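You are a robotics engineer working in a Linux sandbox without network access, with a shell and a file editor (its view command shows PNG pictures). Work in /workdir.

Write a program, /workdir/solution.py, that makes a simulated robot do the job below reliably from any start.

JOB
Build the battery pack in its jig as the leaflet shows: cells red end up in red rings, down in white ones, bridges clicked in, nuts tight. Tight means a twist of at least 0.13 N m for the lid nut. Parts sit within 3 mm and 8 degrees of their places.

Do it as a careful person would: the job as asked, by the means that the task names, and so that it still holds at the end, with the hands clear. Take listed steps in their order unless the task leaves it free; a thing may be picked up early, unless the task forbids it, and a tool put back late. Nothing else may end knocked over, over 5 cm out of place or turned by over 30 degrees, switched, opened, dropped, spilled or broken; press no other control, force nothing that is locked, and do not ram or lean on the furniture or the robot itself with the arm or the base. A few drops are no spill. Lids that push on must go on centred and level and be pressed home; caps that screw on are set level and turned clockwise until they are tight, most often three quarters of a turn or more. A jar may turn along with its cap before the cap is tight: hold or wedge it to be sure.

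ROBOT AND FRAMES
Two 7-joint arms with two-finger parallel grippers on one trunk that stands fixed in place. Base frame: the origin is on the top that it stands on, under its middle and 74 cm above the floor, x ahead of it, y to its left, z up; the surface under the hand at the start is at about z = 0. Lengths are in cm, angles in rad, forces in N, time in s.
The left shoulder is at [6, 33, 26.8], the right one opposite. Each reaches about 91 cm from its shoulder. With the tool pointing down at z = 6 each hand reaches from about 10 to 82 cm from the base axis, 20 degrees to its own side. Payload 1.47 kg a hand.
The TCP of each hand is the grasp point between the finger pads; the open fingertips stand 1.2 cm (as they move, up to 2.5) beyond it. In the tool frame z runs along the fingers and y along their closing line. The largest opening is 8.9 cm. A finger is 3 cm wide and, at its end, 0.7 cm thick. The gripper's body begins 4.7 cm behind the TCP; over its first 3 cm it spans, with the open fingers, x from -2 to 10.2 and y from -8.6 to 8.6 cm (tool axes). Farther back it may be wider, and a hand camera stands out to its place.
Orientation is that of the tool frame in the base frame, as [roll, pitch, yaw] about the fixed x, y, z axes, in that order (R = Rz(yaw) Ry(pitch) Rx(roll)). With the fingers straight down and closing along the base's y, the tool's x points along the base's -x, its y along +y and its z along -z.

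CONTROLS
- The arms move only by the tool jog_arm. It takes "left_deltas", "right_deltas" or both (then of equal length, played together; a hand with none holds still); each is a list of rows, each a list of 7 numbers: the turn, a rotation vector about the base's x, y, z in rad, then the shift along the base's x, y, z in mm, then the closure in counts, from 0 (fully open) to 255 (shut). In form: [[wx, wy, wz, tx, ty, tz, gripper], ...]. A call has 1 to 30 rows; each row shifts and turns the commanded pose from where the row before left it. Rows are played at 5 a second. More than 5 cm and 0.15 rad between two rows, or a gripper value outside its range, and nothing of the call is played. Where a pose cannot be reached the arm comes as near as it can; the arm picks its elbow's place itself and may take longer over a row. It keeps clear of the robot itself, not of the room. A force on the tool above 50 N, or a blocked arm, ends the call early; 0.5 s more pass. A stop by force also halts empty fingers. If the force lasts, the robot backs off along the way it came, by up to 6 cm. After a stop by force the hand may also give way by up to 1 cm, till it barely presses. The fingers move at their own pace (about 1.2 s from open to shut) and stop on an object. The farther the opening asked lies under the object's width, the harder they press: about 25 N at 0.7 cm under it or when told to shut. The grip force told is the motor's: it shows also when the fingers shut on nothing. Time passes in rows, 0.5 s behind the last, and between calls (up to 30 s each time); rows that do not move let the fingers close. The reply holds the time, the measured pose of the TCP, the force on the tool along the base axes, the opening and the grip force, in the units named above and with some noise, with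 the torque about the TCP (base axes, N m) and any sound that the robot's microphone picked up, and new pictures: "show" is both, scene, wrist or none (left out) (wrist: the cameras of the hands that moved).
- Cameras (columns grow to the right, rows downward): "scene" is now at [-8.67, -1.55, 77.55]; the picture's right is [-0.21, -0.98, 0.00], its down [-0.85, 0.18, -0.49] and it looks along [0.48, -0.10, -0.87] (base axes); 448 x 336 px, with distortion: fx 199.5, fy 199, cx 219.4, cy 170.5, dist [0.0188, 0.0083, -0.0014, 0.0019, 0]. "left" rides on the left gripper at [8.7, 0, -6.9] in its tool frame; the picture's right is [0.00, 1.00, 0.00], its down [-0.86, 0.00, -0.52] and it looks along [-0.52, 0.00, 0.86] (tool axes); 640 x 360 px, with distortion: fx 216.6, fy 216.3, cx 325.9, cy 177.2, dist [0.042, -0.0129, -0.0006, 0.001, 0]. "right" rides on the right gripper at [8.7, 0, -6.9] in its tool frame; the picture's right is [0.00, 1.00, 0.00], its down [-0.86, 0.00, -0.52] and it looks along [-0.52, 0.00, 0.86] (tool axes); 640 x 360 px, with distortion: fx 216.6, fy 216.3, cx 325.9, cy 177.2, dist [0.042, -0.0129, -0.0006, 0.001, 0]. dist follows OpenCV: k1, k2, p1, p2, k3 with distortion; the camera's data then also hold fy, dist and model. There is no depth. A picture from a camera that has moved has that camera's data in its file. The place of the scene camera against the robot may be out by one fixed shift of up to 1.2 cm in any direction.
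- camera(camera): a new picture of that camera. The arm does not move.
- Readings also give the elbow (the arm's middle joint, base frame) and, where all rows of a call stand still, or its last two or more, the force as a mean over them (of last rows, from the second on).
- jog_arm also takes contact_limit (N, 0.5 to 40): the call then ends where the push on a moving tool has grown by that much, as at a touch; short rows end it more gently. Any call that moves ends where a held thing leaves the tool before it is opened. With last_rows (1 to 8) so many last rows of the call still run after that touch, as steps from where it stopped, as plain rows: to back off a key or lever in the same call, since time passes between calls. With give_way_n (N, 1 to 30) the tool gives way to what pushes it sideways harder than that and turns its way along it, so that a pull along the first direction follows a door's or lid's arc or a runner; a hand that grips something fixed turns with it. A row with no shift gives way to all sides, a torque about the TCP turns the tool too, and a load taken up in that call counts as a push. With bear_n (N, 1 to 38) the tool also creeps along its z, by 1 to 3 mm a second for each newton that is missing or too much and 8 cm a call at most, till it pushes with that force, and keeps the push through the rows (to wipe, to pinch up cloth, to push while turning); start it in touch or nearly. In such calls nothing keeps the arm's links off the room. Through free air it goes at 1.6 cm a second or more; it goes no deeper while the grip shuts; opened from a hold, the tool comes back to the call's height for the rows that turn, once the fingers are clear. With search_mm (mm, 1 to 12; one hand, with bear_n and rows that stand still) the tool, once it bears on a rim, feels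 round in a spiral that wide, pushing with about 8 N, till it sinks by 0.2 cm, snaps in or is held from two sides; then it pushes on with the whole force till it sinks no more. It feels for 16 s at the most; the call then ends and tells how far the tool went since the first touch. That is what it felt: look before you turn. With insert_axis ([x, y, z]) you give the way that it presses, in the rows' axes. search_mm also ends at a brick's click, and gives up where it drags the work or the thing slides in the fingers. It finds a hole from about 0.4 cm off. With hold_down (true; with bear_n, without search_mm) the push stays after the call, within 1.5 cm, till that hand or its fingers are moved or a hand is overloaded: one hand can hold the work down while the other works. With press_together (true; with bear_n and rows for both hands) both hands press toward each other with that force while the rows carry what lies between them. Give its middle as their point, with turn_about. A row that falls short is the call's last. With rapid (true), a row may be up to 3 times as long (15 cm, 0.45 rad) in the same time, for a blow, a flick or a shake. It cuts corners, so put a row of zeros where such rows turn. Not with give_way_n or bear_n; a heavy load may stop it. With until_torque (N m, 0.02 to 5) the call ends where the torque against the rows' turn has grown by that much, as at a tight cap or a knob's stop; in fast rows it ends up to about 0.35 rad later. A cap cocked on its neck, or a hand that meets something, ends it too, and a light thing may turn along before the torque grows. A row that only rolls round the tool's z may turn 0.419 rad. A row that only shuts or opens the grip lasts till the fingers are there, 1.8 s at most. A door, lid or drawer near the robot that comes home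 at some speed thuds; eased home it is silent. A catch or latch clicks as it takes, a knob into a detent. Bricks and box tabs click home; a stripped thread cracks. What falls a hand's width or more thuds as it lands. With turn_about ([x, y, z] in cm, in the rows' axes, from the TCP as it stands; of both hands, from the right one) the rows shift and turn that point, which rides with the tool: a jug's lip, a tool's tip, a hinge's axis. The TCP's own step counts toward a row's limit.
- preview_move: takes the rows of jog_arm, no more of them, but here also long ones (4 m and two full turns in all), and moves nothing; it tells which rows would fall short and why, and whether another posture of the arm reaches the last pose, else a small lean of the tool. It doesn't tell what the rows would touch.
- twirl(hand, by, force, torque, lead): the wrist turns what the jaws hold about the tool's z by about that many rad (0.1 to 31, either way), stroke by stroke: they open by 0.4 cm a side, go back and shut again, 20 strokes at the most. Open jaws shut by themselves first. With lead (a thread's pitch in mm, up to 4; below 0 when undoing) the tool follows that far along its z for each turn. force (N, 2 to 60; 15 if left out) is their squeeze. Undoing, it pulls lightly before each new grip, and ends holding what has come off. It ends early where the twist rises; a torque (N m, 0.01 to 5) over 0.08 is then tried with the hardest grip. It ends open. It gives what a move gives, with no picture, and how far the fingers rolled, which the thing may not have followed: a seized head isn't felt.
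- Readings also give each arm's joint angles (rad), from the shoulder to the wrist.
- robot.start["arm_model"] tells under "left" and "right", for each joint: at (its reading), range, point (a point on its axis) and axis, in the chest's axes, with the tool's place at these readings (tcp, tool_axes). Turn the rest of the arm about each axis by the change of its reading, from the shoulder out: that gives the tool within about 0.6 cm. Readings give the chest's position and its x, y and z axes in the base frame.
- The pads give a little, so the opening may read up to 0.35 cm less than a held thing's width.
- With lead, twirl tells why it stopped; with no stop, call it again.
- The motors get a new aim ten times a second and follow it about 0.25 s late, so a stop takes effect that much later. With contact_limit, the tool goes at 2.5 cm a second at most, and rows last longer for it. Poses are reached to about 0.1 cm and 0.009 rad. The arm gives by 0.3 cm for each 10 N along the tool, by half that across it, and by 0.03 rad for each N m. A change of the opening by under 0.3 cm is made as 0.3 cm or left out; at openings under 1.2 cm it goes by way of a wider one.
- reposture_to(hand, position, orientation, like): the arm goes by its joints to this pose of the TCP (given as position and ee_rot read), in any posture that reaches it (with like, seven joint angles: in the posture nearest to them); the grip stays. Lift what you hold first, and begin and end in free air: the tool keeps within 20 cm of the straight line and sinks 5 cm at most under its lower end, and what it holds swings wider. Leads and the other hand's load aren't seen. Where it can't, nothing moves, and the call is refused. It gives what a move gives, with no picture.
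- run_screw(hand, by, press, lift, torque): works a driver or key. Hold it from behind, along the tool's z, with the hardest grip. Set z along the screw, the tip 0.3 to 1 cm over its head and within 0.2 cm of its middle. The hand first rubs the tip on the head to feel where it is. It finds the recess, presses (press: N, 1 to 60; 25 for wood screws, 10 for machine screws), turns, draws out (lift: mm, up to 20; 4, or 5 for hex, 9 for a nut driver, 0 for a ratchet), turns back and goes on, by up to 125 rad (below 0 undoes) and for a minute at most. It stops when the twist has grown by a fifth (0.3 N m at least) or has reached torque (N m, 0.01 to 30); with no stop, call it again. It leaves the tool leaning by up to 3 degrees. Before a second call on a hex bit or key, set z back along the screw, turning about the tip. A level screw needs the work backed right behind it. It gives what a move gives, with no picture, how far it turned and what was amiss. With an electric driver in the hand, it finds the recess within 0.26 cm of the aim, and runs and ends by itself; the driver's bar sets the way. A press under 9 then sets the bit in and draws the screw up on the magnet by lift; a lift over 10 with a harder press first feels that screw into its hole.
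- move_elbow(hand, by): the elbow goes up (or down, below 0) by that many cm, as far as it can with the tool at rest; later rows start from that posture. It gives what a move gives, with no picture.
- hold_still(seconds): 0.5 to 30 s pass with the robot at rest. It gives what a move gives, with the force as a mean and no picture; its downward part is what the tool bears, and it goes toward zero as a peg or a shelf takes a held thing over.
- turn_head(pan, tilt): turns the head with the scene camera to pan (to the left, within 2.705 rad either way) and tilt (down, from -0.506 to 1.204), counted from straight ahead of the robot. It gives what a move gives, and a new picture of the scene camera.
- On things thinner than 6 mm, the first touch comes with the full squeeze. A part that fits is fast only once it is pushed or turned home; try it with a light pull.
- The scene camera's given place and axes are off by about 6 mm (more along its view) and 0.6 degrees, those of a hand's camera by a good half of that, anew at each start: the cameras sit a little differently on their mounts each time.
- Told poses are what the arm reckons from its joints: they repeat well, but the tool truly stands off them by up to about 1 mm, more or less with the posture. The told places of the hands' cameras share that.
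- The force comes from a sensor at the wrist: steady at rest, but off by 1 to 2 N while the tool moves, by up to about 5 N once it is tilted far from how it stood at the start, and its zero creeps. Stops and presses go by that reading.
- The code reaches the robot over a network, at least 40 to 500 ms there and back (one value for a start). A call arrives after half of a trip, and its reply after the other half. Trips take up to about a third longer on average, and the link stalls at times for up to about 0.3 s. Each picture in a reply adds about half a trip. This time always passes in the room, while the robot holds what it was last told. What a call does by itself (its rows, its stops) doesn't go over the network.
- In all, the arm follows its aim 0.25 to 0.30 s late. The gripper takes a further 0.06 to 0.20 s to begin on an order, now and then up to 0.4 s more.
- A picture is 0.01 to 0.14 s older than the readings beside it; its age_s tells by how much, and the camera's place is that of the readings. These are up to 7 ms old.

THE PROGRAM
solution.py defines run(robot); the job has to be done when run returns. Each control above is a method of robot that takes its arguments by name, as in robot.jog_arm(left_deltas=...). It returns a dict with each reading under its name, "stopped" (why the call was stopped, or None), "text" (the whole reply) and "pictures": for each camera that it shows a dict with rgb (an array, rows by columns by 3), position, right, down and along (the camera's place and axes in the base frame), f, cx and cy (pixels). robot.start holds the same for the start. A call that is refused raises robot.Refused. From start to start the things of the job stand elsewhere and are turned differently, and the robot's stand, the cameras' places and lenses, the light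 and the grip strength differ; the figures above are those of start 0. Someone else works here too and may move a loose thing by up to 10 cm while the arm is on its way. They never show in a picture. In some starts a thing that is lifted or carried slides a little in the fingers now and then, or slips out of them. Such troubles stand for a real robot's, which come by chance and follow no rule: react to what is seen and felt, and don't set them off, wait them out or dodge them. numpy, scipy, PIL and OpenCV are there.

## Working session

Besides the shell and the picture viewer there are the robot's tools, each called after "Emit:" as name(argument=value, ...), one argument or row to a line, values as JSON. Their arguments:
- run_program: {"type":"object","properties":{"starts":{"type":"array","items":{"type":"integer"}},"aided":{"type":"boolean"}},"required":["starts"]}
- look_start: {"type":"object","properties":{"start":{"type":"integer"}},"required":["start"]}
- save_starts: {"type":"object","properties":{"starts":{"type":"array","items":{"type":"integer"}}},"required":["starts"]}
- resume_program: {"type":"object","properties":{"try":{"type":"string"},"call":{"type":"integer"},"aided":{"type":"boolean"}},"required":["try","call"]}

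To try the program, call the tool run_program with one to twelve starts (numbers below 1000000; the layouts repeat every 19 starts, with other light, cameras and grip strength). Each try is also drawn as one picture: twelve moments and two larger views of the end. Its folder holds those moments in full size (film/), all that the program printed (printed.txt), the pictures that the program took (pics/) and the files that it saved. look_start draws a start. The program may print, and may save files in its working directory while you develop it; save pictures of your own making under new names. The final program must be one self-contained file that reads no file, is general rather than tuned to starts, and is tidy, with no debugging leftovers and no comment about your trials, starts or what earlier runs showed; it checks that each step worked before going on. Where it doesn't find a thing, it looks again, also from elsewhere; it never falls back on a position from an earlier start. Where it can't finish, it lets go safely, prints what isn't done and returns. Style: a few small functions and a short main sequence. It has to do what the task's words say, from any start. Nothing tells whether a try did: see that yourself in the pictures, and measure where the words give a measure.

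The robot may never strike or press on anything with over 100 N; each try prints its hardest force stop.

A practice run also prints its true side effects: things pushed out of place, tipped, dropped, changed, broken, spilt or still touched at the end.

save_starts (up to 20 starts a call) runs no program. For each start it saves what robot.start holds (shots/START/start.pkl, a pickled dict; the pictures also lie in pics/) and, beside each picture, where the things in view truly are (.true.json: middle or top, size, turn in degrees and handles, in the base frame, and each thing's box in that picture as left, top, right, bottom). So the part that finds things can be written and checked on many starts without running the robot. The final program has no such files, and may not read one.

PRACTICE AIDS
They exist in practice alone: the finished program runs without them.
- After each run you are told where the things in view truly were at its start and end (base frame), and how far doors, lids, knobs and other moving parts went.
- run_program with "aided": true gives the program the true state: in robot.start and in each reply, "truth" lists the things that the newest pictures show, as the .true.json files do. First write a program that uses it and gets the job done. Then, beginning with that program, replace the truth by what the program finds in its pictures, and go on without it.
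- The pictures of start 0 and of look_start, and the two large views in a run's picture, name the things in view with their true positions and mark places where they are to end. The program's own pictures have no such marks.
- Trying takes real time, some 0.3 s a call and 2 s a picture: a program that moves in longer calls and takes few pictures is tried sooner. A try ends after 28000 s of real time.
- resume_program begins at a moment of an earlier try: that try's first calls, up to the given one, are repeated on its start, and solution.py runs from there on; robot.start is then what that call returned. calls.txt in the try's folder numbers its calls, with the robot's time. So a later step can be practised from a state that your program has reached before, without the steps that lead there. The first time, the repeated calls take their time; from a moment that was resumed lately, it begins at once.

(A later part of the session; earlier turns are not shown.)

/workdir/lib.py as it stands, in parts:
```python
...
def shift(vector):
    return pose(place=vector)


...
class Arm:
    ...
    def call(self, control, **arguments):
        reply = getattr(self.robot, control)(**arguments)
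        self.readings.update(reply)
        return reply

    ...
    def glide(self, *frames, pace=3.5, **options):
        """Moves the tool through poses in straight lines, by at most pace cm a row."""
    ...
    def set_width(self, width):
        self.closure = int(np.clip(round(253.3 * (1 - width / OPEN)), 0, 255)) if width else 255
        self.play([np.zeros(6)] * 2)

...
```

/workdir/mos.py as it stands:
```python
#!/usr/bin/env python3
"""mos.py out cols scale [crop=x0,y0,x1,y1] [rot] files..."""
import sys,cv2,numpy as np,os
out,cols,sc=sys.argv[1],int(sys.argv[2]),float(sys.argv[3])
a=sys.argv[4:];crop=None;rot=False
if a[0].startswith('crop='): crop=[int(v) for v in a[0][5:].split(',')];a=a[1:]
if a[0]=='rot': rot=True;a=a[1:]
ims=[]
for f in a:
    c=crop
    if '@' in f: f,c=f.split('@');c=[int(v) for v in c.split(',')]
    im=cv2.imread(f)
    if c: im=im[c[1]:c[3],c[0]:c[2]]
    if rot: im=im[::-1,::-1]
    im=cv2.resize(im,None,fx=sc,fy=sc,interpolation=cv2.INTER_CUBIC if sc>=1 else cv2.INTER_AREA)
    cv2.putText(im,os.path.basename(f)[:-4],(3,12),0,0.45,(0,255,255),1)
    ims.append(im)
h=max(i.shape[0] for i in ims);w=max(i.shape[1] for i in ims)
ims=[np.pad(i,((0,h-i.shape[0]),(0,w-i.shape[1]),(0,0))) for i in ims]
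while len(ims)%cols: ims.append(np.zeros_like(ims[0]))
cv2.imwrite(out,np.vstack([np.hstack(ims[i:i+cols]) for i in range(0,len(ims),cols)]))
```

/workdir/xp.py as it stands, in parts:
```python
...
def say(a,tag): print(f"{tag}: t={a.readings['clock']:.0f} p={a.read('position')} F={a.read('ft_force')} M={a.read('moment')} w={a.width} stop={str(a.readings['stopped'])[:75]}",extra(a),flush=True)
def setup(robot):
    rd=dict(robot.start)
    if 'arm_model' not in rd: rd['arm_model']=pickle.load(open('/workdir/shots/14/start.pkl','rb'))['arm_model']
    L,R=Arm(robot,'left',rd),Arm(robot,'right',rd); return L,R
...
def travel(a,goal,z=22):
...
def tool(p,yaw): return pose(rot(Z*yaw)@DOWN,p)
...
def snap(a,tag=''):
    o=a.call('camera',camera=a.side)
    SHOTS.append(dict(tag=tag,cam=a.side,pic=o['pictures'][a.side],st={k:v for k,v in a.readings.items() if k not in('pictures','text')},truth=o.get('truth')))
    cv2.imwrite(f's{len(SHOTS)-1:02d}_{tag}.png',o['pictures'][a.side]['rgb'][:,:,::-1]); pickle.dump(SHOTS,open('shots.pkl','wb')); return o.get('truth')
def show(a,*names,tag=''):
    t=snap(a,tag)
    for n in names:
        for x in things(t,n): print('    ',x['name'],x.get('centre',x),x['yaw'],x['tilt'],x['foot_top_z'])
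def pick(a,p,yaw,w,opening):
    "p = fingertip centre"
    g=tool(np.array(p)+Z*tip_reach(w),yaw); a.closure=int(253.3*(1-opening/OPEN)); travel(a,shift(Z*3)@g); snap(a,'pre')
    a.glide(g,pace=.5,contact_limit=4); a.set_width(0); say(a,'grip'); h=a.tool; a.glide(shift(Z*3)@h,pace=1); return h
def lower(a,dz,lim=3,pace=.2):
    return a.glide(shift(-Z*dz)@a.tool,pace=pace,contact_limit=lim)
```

Emit:
resume_program(
  try="008_start14",
  call=143,
  aided=true,
)

```text
start 14: the program ran to its end; ended at 450 s after 94 calls; force stops 0; side effects: none; picture: runs/009_start14/film.png
truly, at the start (base frame, cm): pack cell middle [23.4, 14.7, 4.1], turned -96.0 degrees; pack cell middle [27.3, 12.5, 4.1], turned -90.0 degrees; pack cell middle [27.3, 8.0, 4.1], turned -90.0 degrees; pack cell middle [32.8, 17.0, 4.1], turned -90.0 degrees; pack cell middle [32.8, 12.5, 4.1], turned -90.0 degrees; pack cell middle [32.8, 8.0, 4.1], turned -90.0 degrees; upper cell holder middle [39.6, 17.8, 2.1], turned 88.0 degrees; protection board middle [34.3, -21.5, 2.9], turned -90.0 degrees; pack lid middle [35.7, -32.6, 1.5], turned 180.0 degrees; contact bridge middle [26.8, -4.3, 1.5], turned -155.0 degrees; contact bridge middle [27.3, -19.7, 1.5], turned -90.0 degrees; contact bridge middle [28.4, -24.6, 1.5], turned -9.0 degrees; lid nut middle [44.6, -1.5, 1.5], turned -8.0 degrees; lid nut middle [41.7, -7.1, 1.5], turned -90.0 degrees; lower cell holder middle [33.5, -4.5, 6.1], turned -90.0 degrees; battery assembly jig middle [33.5, -4.5, 1.1], turned -90.0 degrees
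truly, at the end (base frame, cm): pack cell middle [31.8, -1.8, 4.5], turned -91.0 degrees; pack cell middle [31.8, -7.0, 4.5], turned -90.0 degrees; pack cell middle [31.8, -4.4, 4.5], turned -90.0 degrees; pack cell middle [35.3, -1.9, 4.5], turned -91.0 degrees; pack cell middle [35.3, -4.5, 4.5], turned -90.0 degrees; pack cell middle [34.3, 4.2, 4.1], turned -89.0 degrees; upper cell holder middle [33.5, -4.5, 8.0], turned 90.0 degrees; protection board middle [34.3, -21.5, 2.9], turned -90.0 degrees; pack lid middle [35.7, -32.6, 1.5], turned 179.0 degrees; contact bridge middle [26.8, -4.3, 1.5], turned -155.0 degrees; contact bridge middle [33.5, -1.9, 8.4], turned -90.0 degrees; contact bridge middle [33.5, -7.1, 8.4], turned 90.0 degrees; lid nut middle [44.6, -1.5, 1.5], turned -8.0 degrees; lid nut middle [41.7, -7.1, 1.5], turned -90.0 degrees; lower cell holder middle [33.5, -4.5, 6.2], turned -90.0 degrees; battery assembly jig middle [33.5, -4.5, 1.1], turned -90.0 degrees
.2] M=[-0.03 -0.03 -0.01] w=0.0 stop=None []
  off [0, 0.2] [0.06 0.18 0.04] bottom 7.54: t=384 p=[33.52 -4.3  12.5 ] F=[-0.3  0.3  0.1] M=[-0.04 -0.04  0.01] w=0.0 stop=None []
bridge touch 7.16: t=389 p=[33.56 -4.46 12.12] F=[-0.2  0.3  0.2] M=[-0.04 -0.02 -0.02] w=0.0 stop=None []
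bridge bear 10 5.58: t=390 p=[33.59 -4.39 10.54] F=[-3.  -2.8 10.7] M=[-0.11  0.1   0.03] w=0.0 stop=None []
bridge bear 20 5.57: t=392 p=[33.61 -4.38 10.53] F=[-6.8 -5.  20.4] M=[-0.18  0.24  0.02] w=0.0 stop=None []
bridge bear 30 5.57: t=394 p=[33.61 -4.36 10.53] F=[-8.2 -8.7 29. ] M=[-0.28  0.28  0.06] w=0.0 stop=None []
     contact bridge [26.8, -4.3, 1.5] -155.0 0 [0.8, 2.2]
     contact bridge [27.3, -19.7, 1.5] -90.0 0 [0.8, 2.2]
     contact bridge [28.4, -24.6, 1.5] -9.0 0 [0.8, 2.2]
real 231.33195304870605
grip: t=407 p=[ 27.32 -19.65   4.07] F=[0.1 0.4 0.6] M=[-0.07 -0.01  0.  ] w=1.39 stop=None []
     contact bridge [26.8, -4.3, 1.5] -155.0 0 [0.8, 2.2]
     contact bridge [33.6, -1.9, 9.3] -90.0 0 [8.6, 10.0]
     contact bridge [28.4, -24.6, 1.5] -9.0 0 [0.8, 2.2]
bridge touch 8.14: t=416 p=[33.61 -1.89 11.41] F=[-0.2  0.3  0. ] M=[-0.02 -0.01  0.  ] w=1.39 stop=stopped in row 5 (right hand): the force on the tool changed by as much as  []
bridge bear 20 7.78: t=417 p=[33.61 -1.77 11.05] F=[-7.1 -5.1 20.1] M=[-0.25  0.24  0.  ] w=1.39 stop=None ['heard: snap']
pull: t=419 p=[33.6  -1.86 11.07] F=[-0.3  0.8  1.1] M=[0.01 0.01 0.  ] w=1.39 stop=stopped in row 3 (right hand): the force on the tool changed by as much as  []
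     contact bridge [26.8, -4.3, 1.5] -155.0 0 [0.8, 2.2]
     contact bridge [33.6, -1.8, 8.4] -90.0 0 [7.7, 9.1]
     contact bridge [28.4, -24.6, 1.5] -9.0 0 [0.8, 2.2]
real 272.349853515625
grip: t=432 p=[ 28.38 -24.56   4.05] F=[-0.1  0.2  0.2] M=[-0.01 -0.03  0.  ] w=1.39 stop=None []
     contact bridge [26.8, -4.3, 1.5] -155.0 0 [0.8, 2.2]
     contact bridge [33.6, -1.8, 8.4] -90.0 0 [7.7, 9.1]
     contact bridge [33.5, -7.1, 9.5] 90.0 0 [8.8, 10.2]
bridge touch 7.82: t=444 p=[33.48 -7.07 11.07] F=[0.  0.1 0.8] M=[-0.02  0.02  0.  ] w=1.39 stop=stopped in row 7 (right hand): the force on the tool changed by as much as  []
bridge bear 20 7.68: t=446 p=[33.59 -6.98 10.93] F=[-4.7 -4.9 19.6] M=[-0.12  0.3   0.  ] w=1.39 stop=None ['heard: snap']
     contact bridge [26.8, -4.3, 1.5] -155.0 0 [0.8, 2.2]
     contact bridge [33.5, -1.9, 8.4] -90.0 0 [7.7, 9.1]
     contact bridge [33.5, -7.1, 8.4] 90.0 0 [7.7, 9.1]
real 321.41771173477173
```

```bash
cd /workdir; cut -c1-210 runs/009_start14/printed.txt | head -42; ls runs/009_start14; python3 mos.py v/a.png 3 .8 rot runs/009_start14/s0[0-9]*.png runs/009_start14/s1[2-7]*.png
```

```text
grip: t=282 p=[34.03  4.29  8.24] F=[0.  0.1 0.2] M=[-0.01 -0.02  0.  ] w=1.8 stop=None []
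cell in, bottom 0.60: t=292 p=[35.28 -7.06  8.04] F=[-0.1  0.1  0.1] M=[-0.01 -0.02  0.01] w=0.0 stop=None []
grip: t=304 p=[39.62 17.84  3.14] F=[-0.1 -0.1  0.3] M=[0.01 0.01 0.01] w=6.07 stop=None []
     upper cell holder [33.5, -4.5, 13.1] 90.0 0 [11.8, 14.4]
  off [0.12, 0] [ 0.15 -0.06  0.05] bottom 11.27: t=315 p=[33.65 -4.51 13.61] F=[-0.9 -0.1 -0.7] M=[-0.02  0.03 -0.06] w=6.07 stop=stopped in row 5 (right hand): the force on the tool changed by as much as  []
  off [0.22, 0] [ 0.17 -0.04 -0.06] bottom 11.31: t=320 p=[33.66 -4.47 13.65] F=[-0.8  0.1  0.2] M=[-0.06  0.02 -0.01] w=6.07 stop=stopped in row 5 (right hand): the force on the tool changed by as much as  []
  off [0, -0.15] [ 0.02 -0.13  0.01] bottom 10.55: t=324 p=[33.52 -4.58 12.89] F=[-0.2  0.9 -0.7] M=[-0.04 -0.01  0.01] w=6.07 stop=None []
  off [0, 0.3] [ 0.07  0.33 -0.03] bottom 11.51: t=328 p=[33.6  -4.13 13.85] F=[-0.3  0.2  0.5] M=[-0.03  0.   -0.01] w=6.07 stop=stopped in row 5 (right hand): the force on the tool changed by as much as  []
upper bottom 6.70: t=334 p=[33.57 -4.47  9.04] F=[-0.5 -0.3  0.8] M=[-0.01 -0.01  0.01] w=6.07 stop=stopped in row 15 (right hand): the force on the tool changed by as much as []
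upper search 6.69: t=352 p=[33.31 -4.39  9.03] F=[ 6.9 -4.6  7.6] M=[-0.14 -0.26  0.32] w=6.07 stop=None ['the right tool went since the first touch: [-0.26, 0.08, 0.0]']
     upper cell holder [33.4, -4.4, 8.0] 90.0 0 [6.7, 9.2]
     pack cell [31.8, -1.8, 4.5] -91.0 0 [1.2, 7.7]
     pack cell [31.8, -7.0, 4.5] -90.0 0 [1.2, 7.7]
     pack cell [31.7, -4.4, 4.5] -90.0 180 [1.2, 7.7]
     pack cell [35.3, -1.8, 4.5] -90.0 180 [1.2, 7.7]
     pack cell [35.2, -4.4, 4.5] -90.0 0 [1.2, 7.7]
     pack cell [34.3, 4.2, 4.1] -89.0 180 [0.8, 7.3]
     lower cell holder [33.5, -4.5, 6.2] -90.0 0 [0.8, 11.5]
real 167.12916731834412
grip: t=363 p=[26.87 -4.29  5.76] F=[-0.4  0.5  0.1] M=[-0.07 -0.05  0.  ] w=0.0 stop=None []
     contact bridge [26.8, -4.3, 1.5] -155.0 0 [0.8, 2.2]
     contact bridge [27.3, -19.7, 1.5] -90.0 0 [0.8, 2.2]
     contact bridge [28.4, -24.6, 1.5] -9.0 0 [0.8, 2.2]
  off [0.12, 0] [ 0.12 -0.01 -0.07] bottom 7.45: t=375 p=[33.65 -4.51 12.41] F=[-0.2  0.2  0.5] M=[ 0.   -0.04 -0.01] w=0.0 stop=None []
  off [0.25, 0] [ 0.22  0.04 -0.07] bottom 7.46: t=379 p=[33.75 -4.45 12.42] F=[-0.2  0.3  0.2] M=[-0.03 -0.03 -0.01] w=0.0 stop=None []
  off [0, 0.2] [0.06 0.18 0.04] bottom 7.54: t=384 p=[33.52 -4.3  12.5 ] F=[-0.3  0.3  0.1] M=[-0.04 -0.04  0.01] w=0.0 stop=None []
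bridge touch 7.16: t=389 p=[33.56 -4.46 12.12] F=[-0.2  0.3  0.2] M=[-0.04 -0.02 -0.02] w=0.0 stop=None []
bridge bear 10 5.58: t=390 p=[33.59 -4.39 10.54] F=[-3.  -2.8 10.7] M=[-0.11  0.1   0.03] w=0.0 stop=None []
bridge bear 20 5.57: t=392 p=[33.61 -4.38 10.53] F=[-6.8 -5.  20.4] M=[-0.18  0.24  0.02] w=0.0 stop=None []
bridge bear 30 5.57: t=394 p=[33.61 -4.36 10.53] F=[-8.2 -8.7 29. ] M=[-0.28  0.28  0.06] w=0.0 stop=None []
     contact bridge [26.8, -4.3, 1.5] -155.0 0 [0.8, 2.2]
     contact bridge [27.3, -19.7, 1.5] -90.0 0 [0.8, 2.2]
     contact bridge [28.4, -24.6, 1.5] -9.0 0 [0.8, 2.2]
real 231.33195304870605
grip: t=407 p=[ 27.32 -19.65   4.07] F=[0.1 0.4 0.6] M=[-0.07 -0.01  0.  ] w=1.39 stop=None []
     contact bridge [26.8, -4.3, 1.5] -155.0 0 [0.8, 2.2]
     contact bridge [33.6, -1.9, 9.3] -90.0 0 [8.6, 10.0]
     contact bridge [28.4, -24.6, 1.5] -9.0 0 [0.8, 2.2]
bridge touch 8.14: t=416 p=[33.61 -1.89 11.41] F=[-0.2  0.3  0. ] M=[-0.02 -0.01  0.  ] w=1.39 stop=stopped in row 5 (right hand): the force on the tool changed by as much as  []
bridge bear 20 7.78: t=417 p=[33.61 -1.77 11.05] F=[-7.1 -5.1 20.1] M=[-0.25  0.24  0.  ] w=1.39 stop=None ['heard: snap']
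pull: t=419 p=[33.6  -1.86 11.07] F=[-0.3  0.8  1.1] M=[0.01 0.01 0.  ] w=1.39 stop=stopped in row 3 (right hand): the force on the tool changed by as much as  []
     contact bridge [26.8, -4.3, 1.5] -155.0 0 [0.8, 2.2]
calls.txt
film
film.png
pics
printed.txt
s00_pre.png
s01_cell.png
s02_cell.png
s03_pre.png
s04_upper.png
s05_upper.png
s06_stack.png
s07_pre.png
s08_bridge.png
s09_bridge.png
s10_stack.png
s11_pre.png
s12_bridge.png
s13_bridge.png
s14_stack.png
s15_pre.png
s16_bridge.png
s17_bridge.png
s18_stack.png
shots.pkl
solution.py
```

View /workdir/v/a.png

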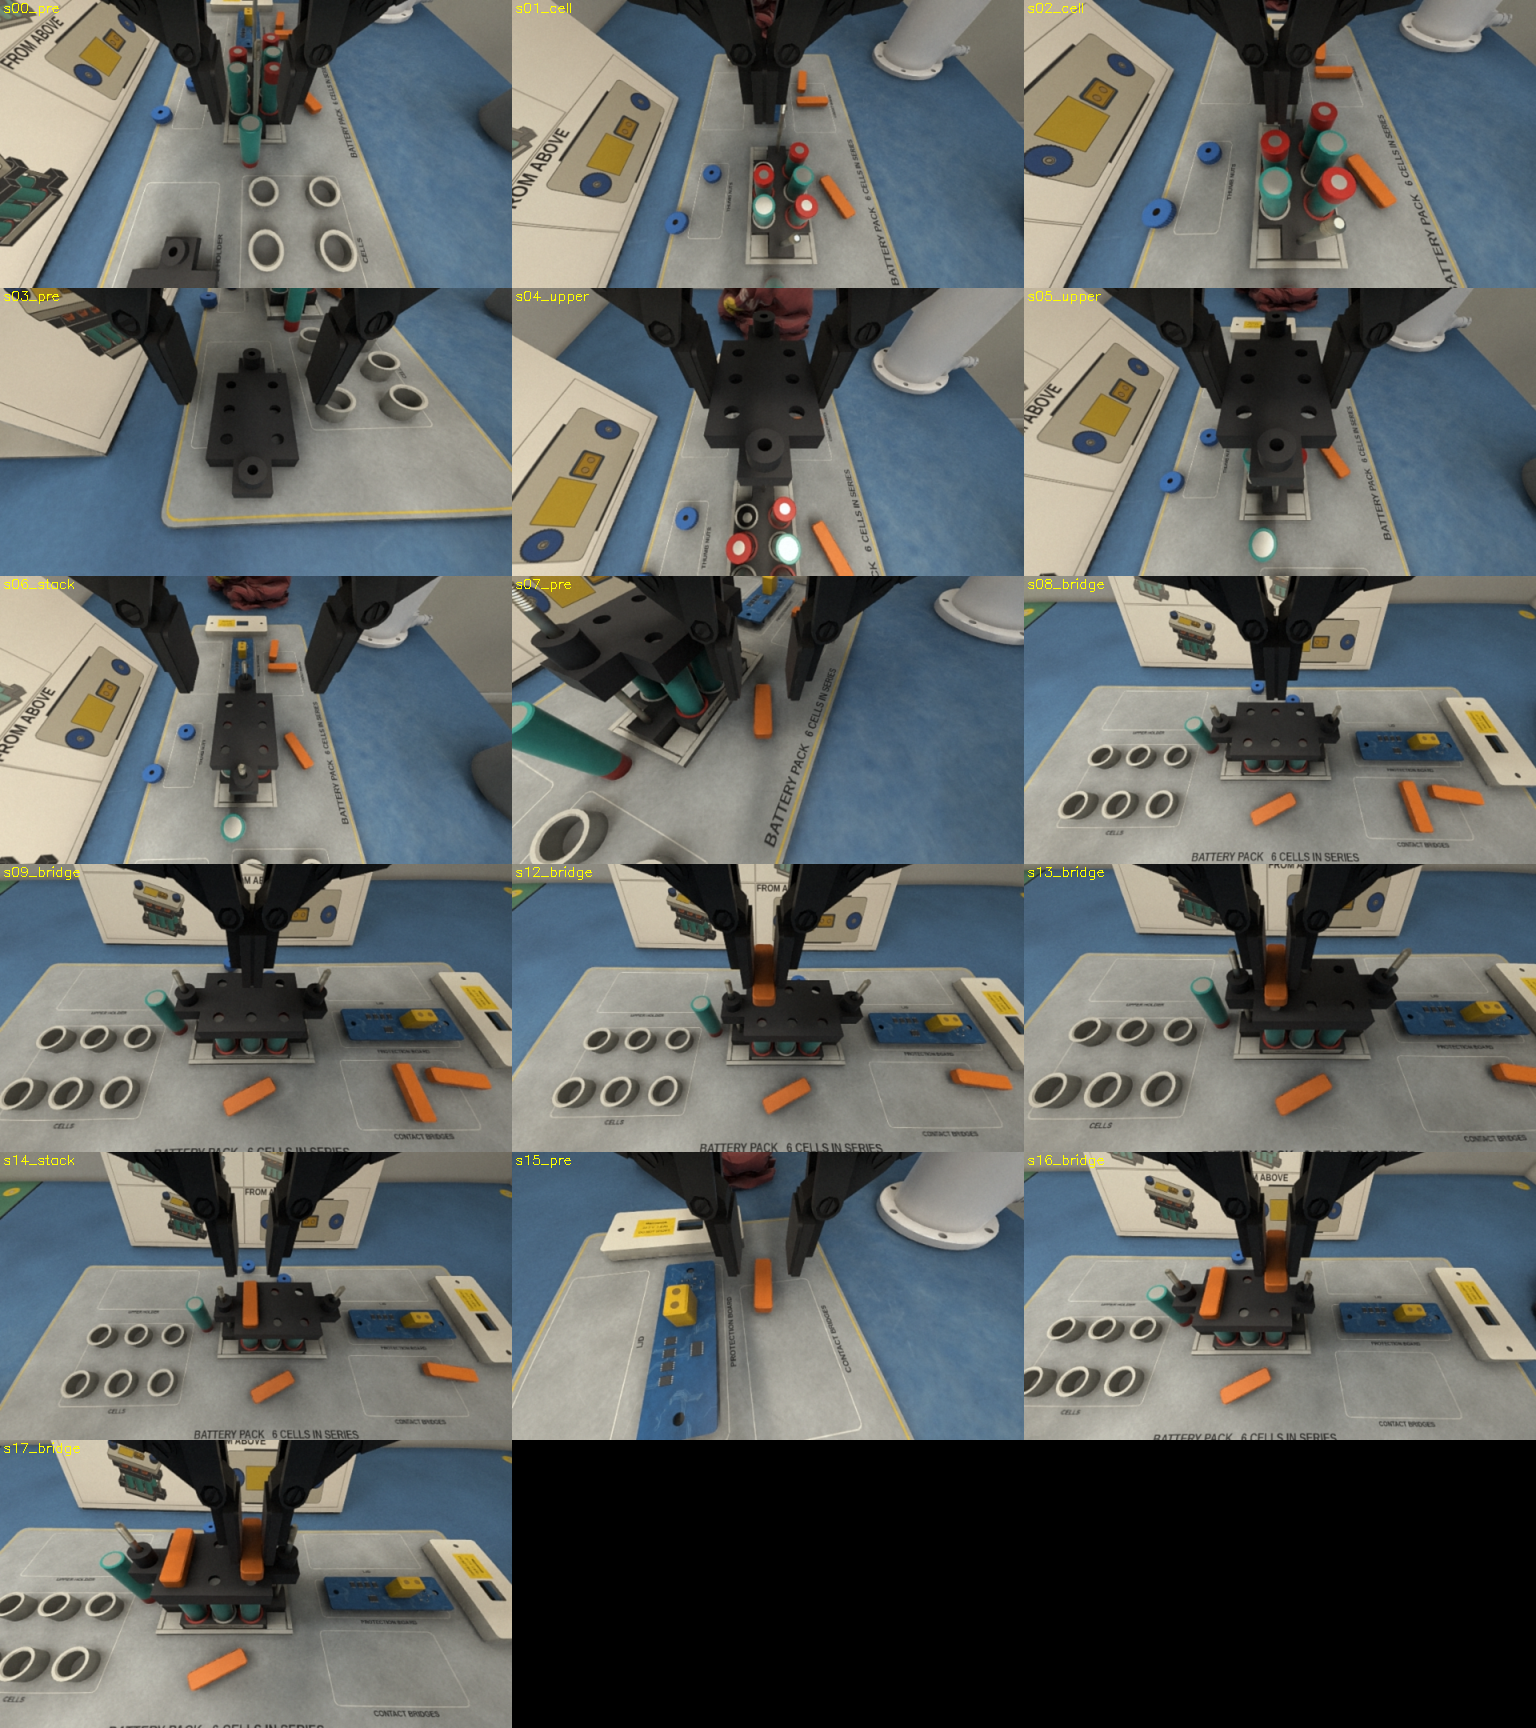

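```bash
cd /workdir
tail -3 runs/009_start14/calls.txt; cat > solution.py <<'EOF'
import sys; sys.path.insert(0,'/workdir')
from xp import *
P=np.array([33.5,-4.45,0]); Q=-np.pi/2
def probe(a,g,off,dz,offs):
    for d in offs:
        gg=shift([*d,0])@g; a.glide(gg); e=a.tool[:3,3]-g[:3,3]; lower(a,dz); say(a,f'  off {d} {e} bottom {a.tool[2,3]-off[2]:.2f}'); a.glide(shift(Z*(g[2,3]-a.tool[2,3]))@a.tool)
    a.glide(g)
def run(robot):
    L,R=setup(robot); t0=time.time()
    c=(34.3,-22.7); h=pick(R,[*c,2.4],Q,1.28,3.0); say(R,'lifted'); off=h[:3,3]-[34.3,-21.5,1.8]; off[0]=0
    g=tool(P+[0,0,11.9]+off,Q); travel(R,shift([0,-9,2])@g); snap(R,'board'); R.glide(g); show(R,'prot',tag='board')
    probe(R,g,off,1.3,([.15,0],[0,.25])); show(R,'prot',tag='board')
    lower(R,3.3,6,.3); say(R,f'board bottom {R.tool[2,3]-off[2]:.2f}')
    R.set_width(2.4); R.glide(shift(Z*7)@R.tool,pace=2); show(R,'prot','lower',tag='stack'); print('real',time.time()-t0)
    c=(35.7,-32.6); h=pick(R,[*c,1.05],np.radians(179),5.61,6.8); say(R,'lifted'); off=h[:3,3]-[*c,0.8]; off[:2]=0
    g=tool(P+[0,0,11.9]+off,Q); travel(R,shift([0,-9,2])@g); snap(R,'lid'); R.glide(g); show(R,'pack lid',tag='lid')
    probe(R,g,off,1.3,([.15,0],[0,.25])); show(R,'pack lid',tag='lid')
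    lower(R,3.3,8,.3); say(R,f'lid bottom {R.tool[2,3]-off[2]:.2f}')
    R.set_width(6.8); R.glide(shift(Z*7)@R.tool,pace=2); show(R,'pack lid','lower',tag='stack'); print('real',time.time()-t0)
    for k,(c,dy) in enumerate((((41.7,-7.1),-5.22),((44.6,-1.5),5.22))):
        h=pick(R,[*c,1.3],np.pi,2.11,3.4); say(R,'lifted'); off=h[:3,3]-[*c,0.8]; off[1]=0
        g=tool(P+[0,dy,11.9]+off,np.pi); travel(R,shift(Z*2)@g); snap(R,'nut'); R.glide(g); show(R,'lid nut',tag='nut')
        if k==0: probe(R,g,off,1.0,([.15,0],[0,.3]))
        lower(R,1.2,4,.15); say(R,f'nut touch {R.tool[2,3]-off[2]:.2f}')
        for i in range(4):
            o=R.call('twirl',hand='right',by=31,lead=0.7,torque=0.17); say(R,f'twirl {R.tool[2,3]-off[2]:.2f} {R.joints}'); print(o['stopped'],[k for k in o if k not in robot.start]); show(R,'lid nut',tag='nut')
            if o['stopped']: break
        R.set_width(3.4); R.glide(shift(Z*7)@R.tool,pace=2); print('real',time.time()-t0)
    show(R,'lid nut','pack lid',tag='stack')
EOF
```

```text
235 447.8 s jog_arm
236 449.8 s jog_arm
237 450.0 s camera
```

Emit:
resume_program(
  try="009_start14",
  call=237,
  aided=true,
)

```text
start 14: the program ran to its end; ended at 790 s after 82 calls; force stops 1, the hardest at 50 N; side effects: none; picture: runs/010_start14/film.png
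truly, at the start (base frame, cm): pack cell middle [23.4, 14.7, 4.1], turned -96.0 degrees; pack cell middle [27.3, 12.5, 4.1], turned -90.0 degrees; pack cell middle [27.3, 8.0, 4.1], turned -90.0 degrees; pack cell middle [32.8, 17.0, 4.1], turned -90.0 degrees; pack cell middle [32.8, 12.5, 4.1], turned -90.0 degrees; pack cell middle [32.8, 8.0, 4.1], turned -90.0 degrees; upper cell holder middle [39.6, 17.8, 2.1], turned 88.0 degrees; protection board middle [34.3, -21.5, 2.9], turned -90.0 degrees; pack lid middle [35.7, -32.6, 1.5], turned 180.0 degrees; contact bridge middle [26.8, -4.3, 1.5], turned -155.0 degrees; contact bridge middle [27.3, -19.7, 1.5], turned -90.0 degrees; contact bridge middle [28.4, -24.6, 1.5], turned -9.0 degrees; lid nut middle [44.6, -1.5, 1.5], turned -8.0 degrees; lid nut middle [41.7, -7.1, 1.5], turned -90.0 degrees; lower cell holder middle [33.5, -4.5, 6.1], turned -90.0 degrees; battery assembly jig middle [33.5, -4.5, 1.1], turned -90.0 degrees
truly, at the end (base frame, cm): pack cell middle [31.8, -1.9, 4.5], turned -91.0 degrees; pack cell middle [31.8, -7.1, 4.5], turned -90.0 degrees; pack cell middle [31.7, -4.5, 4.5], turned -90.0 degrees; upper cell holder middle [39.9, 17.8, 2.1], turned 89.0 degrees; protection board middle [33.5, -4.5, 8.8], turned -90.0 degrees; pack lid middle [33.5, -4.6, 8.6], turned -90.0 degrees; contact bridge middle [26.8, -4.3, 1.5], turned -155.0 degrees; contact bridge middle [27.3, -19.7, 1.5], turned -90.0 degrees; contact bridge middle [28.4, -24.6, 1.5], turned -9.0 degrees; lid nut middle [33.5, 0.7, 11.5], turned -4.0 degrees; lid nut middle [33.5, -9.7, 11.5], turned -84.0 degrees; lower cell holder middle [33.5, -4.5, 6.1], turned -90.0 degrees; battery assembly jig middle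 [33.5, -4.5, 1.1], turned -90.0 degrees; battery pack leaflet middle [59.9, -0.8, 13.3], turned -91.0 degrees; yellow bench cloth middle [53.8, 64.5, 2.4], its own corners [[60.2, 67.3, 0.2], [60.7, 58.5, 2.1], [47.9, 57.1, 1.4], [60.3, 75.6, 0.1]], 17% lying open
1   2.53  0.57  0.95  3.06]]: t=604 p=[33.46 -9.75 14.  ] F=[-0.3  0.2 -0.2] M=[-0.02 -0.02 -0.02] w=3.31 stop=None ['stops so far: 1, the hardest at 50 N', 'fingers rolled: 18.5', 'strokes: 7']
None ['left_mean force', 'right_mean force', 'fingers rolled', 'strokes']
     lid nut [44.6, -1.5, 1.5] -8.0 0 [0.8, 2.1]
     lid nut [33.5, -9.7, 11.6] -71.0 0 [10.9, 12.2]
twirl 10.74 [[ 0.09 -0.28  0.61  2.56  0.2   0.83  0.68]]: t=649 p=[33.54 -9.71 13.88] F=[-0.1  0.1 -0.2] M=[ 0.    0.   -0.01] w=3.36 stop=the twist at the wrist rose to the torque asked for ['stops so far: 1, the hardest at 50 N', 'fingers rolled: 6.336', 'strokes: 5']
the twist at the wrist rose to the torque asked for ['left_mean force', 'right_mean force', 'fingers rolled', 'strokes']
     lid nut [44.6, -1.5, 1.5] -8.0 0 [0.8, 2.1]
     lid nut [33.5, -9.7, 11.5] -84.0 0 [10.8, 12.1]
real 591.3815894126892
grip: t=660 p=[44.58 -1.5   3.85] F=[-0.4  0.  -0.1] M=[ 0.01 -0.04 -0.02] w=2.16 stop=None ['stops so far: 1, the hardest at 50 N']
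lifted: t=661 p=[44.56 -1.54  6.88] F=[-0.3  0.  -0.4] M=[ 0.02 -0.04 -0.02] w=2.16 stop=None ['stops so far: 1, the hardest at 50 N']
     lid nut [33.5, 0.8, 12.5] -8.0 0 [11.9, 13.2]
     lid nut [33.5, -9.7, 11.5] -84.0 0 [10.8, 12.1]
nut touch 11.16: t=669 p=[33.49  0.69 14.21] F=[0.1 0.1 0.7] M=[-0.11  0.04  0.  ] w=2.16 stop=stopped in row 8 (right hand): the force on the tool changed by as much as  ['stops so far: 1, the hardest at 50 N']
twirl 10.91 [[ 0.39  0.01  0.5   2.3  -0.02  0.83  2.65]]: t=731 p=[33.52  0.77 13.96] F=[ 0.   0.2 -0.1] M=[-0.01  0.    0.  ] w=3.29 stop=None ['stops so far: 1, the hardest at 50 N', 'fingers rolled: 17.453', 'strokes: 7']
None ['left_mean force', 'right_mean force', 'fingers rolled', 'strokes']
     lid nut [33.5, 0.7, 11.6] 71.0 0 [10.9, 12.2]
     lid nut [33.5, -9.7, 11.5] -84.0 0 [10.8, 12.1]
twirl 10.82 [[ 0.41  0.01  0.48  2.31 -0.03  0.82 -1.05]]: t=786 p=[33.49  0.68 13.87] F=[-0.2  0.2 -0.2] M=[-0.01 -0.02 -0.01] w=3.29 stop=the twist at the wrist rose to the torque asked for ['stops so far: 1, the hardest at 50 N', 'fingers rolled: 7.627', 'strokes: 6']
the twist at the wrist rose to the torque asked for ['left_mean force', 'right_mean force', 'fingers rolled', 'strokes']
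     lid nut [33.5, 0.7, 11.5] -4.0 0 [10.8, 12.1]
     lid nut [33.5, -9.7, 11.5] -84.0 0 [10.8, 12.1]
real 1005.7898693084717
     lid nut [33.5, 0.7, 11.5] -4.0 0 [10.8, 12.1]
     pack lid [33.5, -4.6, 8.6] -90.0 0 [7.9, 9.3]
```

```bash
cd /workdir; sed -e "s/'stops so far: 1, the hardest at 50 N'//" runs/010_start14/printed.txt | cut -c1-230 | head -42; python3 mos.py v/a.png 3 .8 rot runs/010_start14/s0[0-9]*.png runs/010_start14/s1[0-4]*.png; grep -n . runs/010_start14/calls.txt | sed -n '135,150p'
```

```text
grip: t=455 p=[ 34.35 -22.67   4.85] F=[-0.1  0.2  0.2] M=[-0.01 -0.01 -0.01] w=1.39 stop=None []
lifted: t=457 p=[ 34.38 -22.67   7.88] F=[-0.2  0.2 -0.3] M=[-0.03 -0.03  0.  ] w=1.39 stop=None []
     protection board [33.4, -4.5, 13.1] -90.0 0 [11.9, 14.2]
  off [0.15, 0] [ 0.24 -0.05 -0.06] bottom 11.53: t=465 p=[33.78 -5.61 14.58] F=[-0.4  0.   1.1] M=[0.05 0.01 0.03] w=1.39 stop=stopped in row 4 (right hand): the force on the tool changed by as much as  []
  off [0, 0.25] [-0.09  0.28 -0.03] bottom 11.53: t=469 p=[33.49 -5.31 14.58] F=[-0.1  0.   0.4] M=[ 0.02 -0.01 -0.01] w=1.39 stop=stopped in row 4 (right hand): the force on the tool changed by as much as  []
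     protection board [33.5, -4.5, 13.0] -90.0 0 [11.9, 14.1]
board bottom 8.58: t=475 p=[33.44 -5.66 11.63] F=[-0.1  0.2 -0.2] M=[-0.01 -0.03 -0.01] w=1.39 stop=None []
     protection board [33.4, -4.5, 8.8] -90.0 0 [7.7, 9.9]
     lower cell holder [33.5, -4.5, 6.1] -90.0 0 [0.8, 11.5]
real 54.76117706298828
grip: t=487 p=[ 35.76 -32.62   3.33] F=[-0.2  0.2  0.5] M=[-0.03  0.    0.  ] w=5.59 stop=None []
lifted: t=489 p=[ 35.81 -32.65   6.29] F=[-0.3  0.1 -0.2] M=[ 0.   -0.03 -0.02] w=5.59 stop=None []
     pack lid [33.5, -4.6, 11.8] -90.0 0 [11.1, 12.5]
  off [0.15, 0] [0.19 0.   0.05] bottom 10.59: t=500 p=[33.64 -4.47 13.12] F=[-1.3  0.1 -0.4] M=[-0.02  0.   -0.06] w=5.59 stop=None []
  off [0, 0.25] [0.01 0.19 0.06] bottom 11.12: t=504 p=[33.53 -4.26 13.65] F=[-0.8 -0.6 -0.7] M=[-0.04 -0.02 -0.04] w=5.59 stop=stopped in row 7 (right hand): the force on the tool changed by as much as  []
     pack lid [33.5, -4.5, 11.8] -90.0 0 [11.1, 12.6]
lid bottom 8.71: t=510 p=[33.52 -4.42 11.24] F=[0.1 0.2 0.7] M=[-0.02 -0.02  0.  ] w=5.59 stop=None []
     pack lid [33.5, -4.5, 8.6] -90.0 0 [7.9, 9.3]
     lower cell holder [33.5, -4.4, 6.1] -90.0 0 [0.8, 11.5]
real 151.88809633255005
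grip: t=523 p=[41.74 -7.2   3.94] F=[0.  0.  0.4] M=[ 0.   -0.02 -0.01] w=2.21 stop=None []
lifted: t=524 p=[41.76 -7.2   6.88] F=[-0.2  0.3 -0.1] M=[-0.03 -0.02 -0.01] w=2.21 stop=None []
     lid nut [44.6, -1.5, 1.5] -8.0 0 [0.8, 2.1]
     lid nut [33.6, -9.6, 12.6] -90.0 0 [11.9, 13.2]
  off [0.15, 0] [0.18 0.02 0.  ] bottom 11.41: t=532 p=[33.71 -9.64 14.55] F=[-0.5  0.2  0.5] M=[0.   0.01 0.  ] w=2.21 stop=stopped in row 5 (right hand): the force on the tool changed by as much as  []
  off [0, 0.3] [-0.03  0.33  0.  ] bottom 11.47: t=536 p=[33.57 -9.34 14.61] F=[-0.2  0.   0.7] M=[-0.03 -0.02  0.  ] w=2.21 stop=stopped in row 5 (right hand): the force on the tool changed by as much as  []
nut touch 11.13: t=540 p=[33.54 -9.68 14.27] F=[0.3 0.  0.6] M=[-0.04  0.03 -0.01] w=2.21 stop=stopped in row 8 (right hand): the force on the tool changed by as much as  []
twirl 10.86 [[-0.42 -0.52  1.1   2.53  0.57  0.95  3.06]]: t=604 p=[33.46 -9.75 14.  ] F=[-0.3  0.2 -0.2] M=[-0.02 -0.02 -0.02] w=3.31 stop=None [, 'fingers rolled: 18.5', 'strokes: 7']
None ['left_mean force', 'right_mean force', 'fingers rolled', 'strokes']
     lid nut [44.6, -1.5, 1.5] -8.0 0 [0.8, 2.1]
     lid nut [33.5, -9.7, 11.6] -71.0 0 [10.9, 12.2]
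twirl 10.74 [[ 0.09 -0.28  0.61  2.56  0.2   0.83  0.68]]: t=649 p=[33.54 -9.71 13.88] F=[-0.1  0.1 -0.2] M=[ 0.    0.   -0.01] w=3.36 stop=the twist at the wrist rose to the torque asked for [, 'fingers rolled: 6.336', 'strokes: 
the twist at the wrist rose to the torque asked for ['left_mean force', 'right_mean force', 'fingers rolled', 'strokes']
     lid nut [44.6, -1.5, 1.5] -8.0 0 [0.8, 2.1]
     lid nut [33.5, -9.7, 11.5] -84.0 0 [10.8, 12.1]
real 591.3815894126892
grip: t=660 p=[44.58 -1.5   3.85] F=[-0.4  0.  -0.1] M=[ 0.01 -0.04 -0.02] w=2.16 stop=None []
lifted: t=661 p=[44.56 -1.54  6.88] F=[-0.3  0.  -0.4] M=[ 0.02 -0.04 -0.02] w=2.16 stop=None []
     lid nut [33.5, 0.8, 12.5] -8.0 0 [11.9, 13.2]
     lid nut [33.5, -9.7, 11.5] -84.0 0 [10.8, 12.1]
nut touch 11.16: t=669 p=[33.49  0.69 14.21] F=[0.1 0.1 0.7] M=[-0.11  0.04  0.  ] w=2.16 stop=stopped in row 8 (right hand): the force on the tool changed by as much as  []
twirl 10.91 [[ 0.39  0.01  0.5   2.3  -0.02  0.83  2.65]]: t=731 p=[33.52  0.77 13.96] F=[ 0.   0.2 -0.1] M=[-0.01  0.    0.  ] w=3.29 stop=None [, 'fingers rolled: 17.453', 'strokes: 7']
135:135 253.3 s jog_arm
136:136 255.1 s jog_arm
137:137 258.3 s jog_arm
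138:138 260.1 s jog_arm
139:139 261.8 s jog_arm
140:140 263.2 s jog_arm
141:141 265.2 s jog_arm
142:142 267.4 s jog_arm
143:143 271.6 s jog_arm
144:144 277.1 s jog_arm
145:145 277.4 s camera
146:146 280.0 s jog_arm
147:147 281.8 s jog_arm
148:148 283.5 s jog_arm
149:149 286.4 s jog_arm
150:150 286.6 s camera
```

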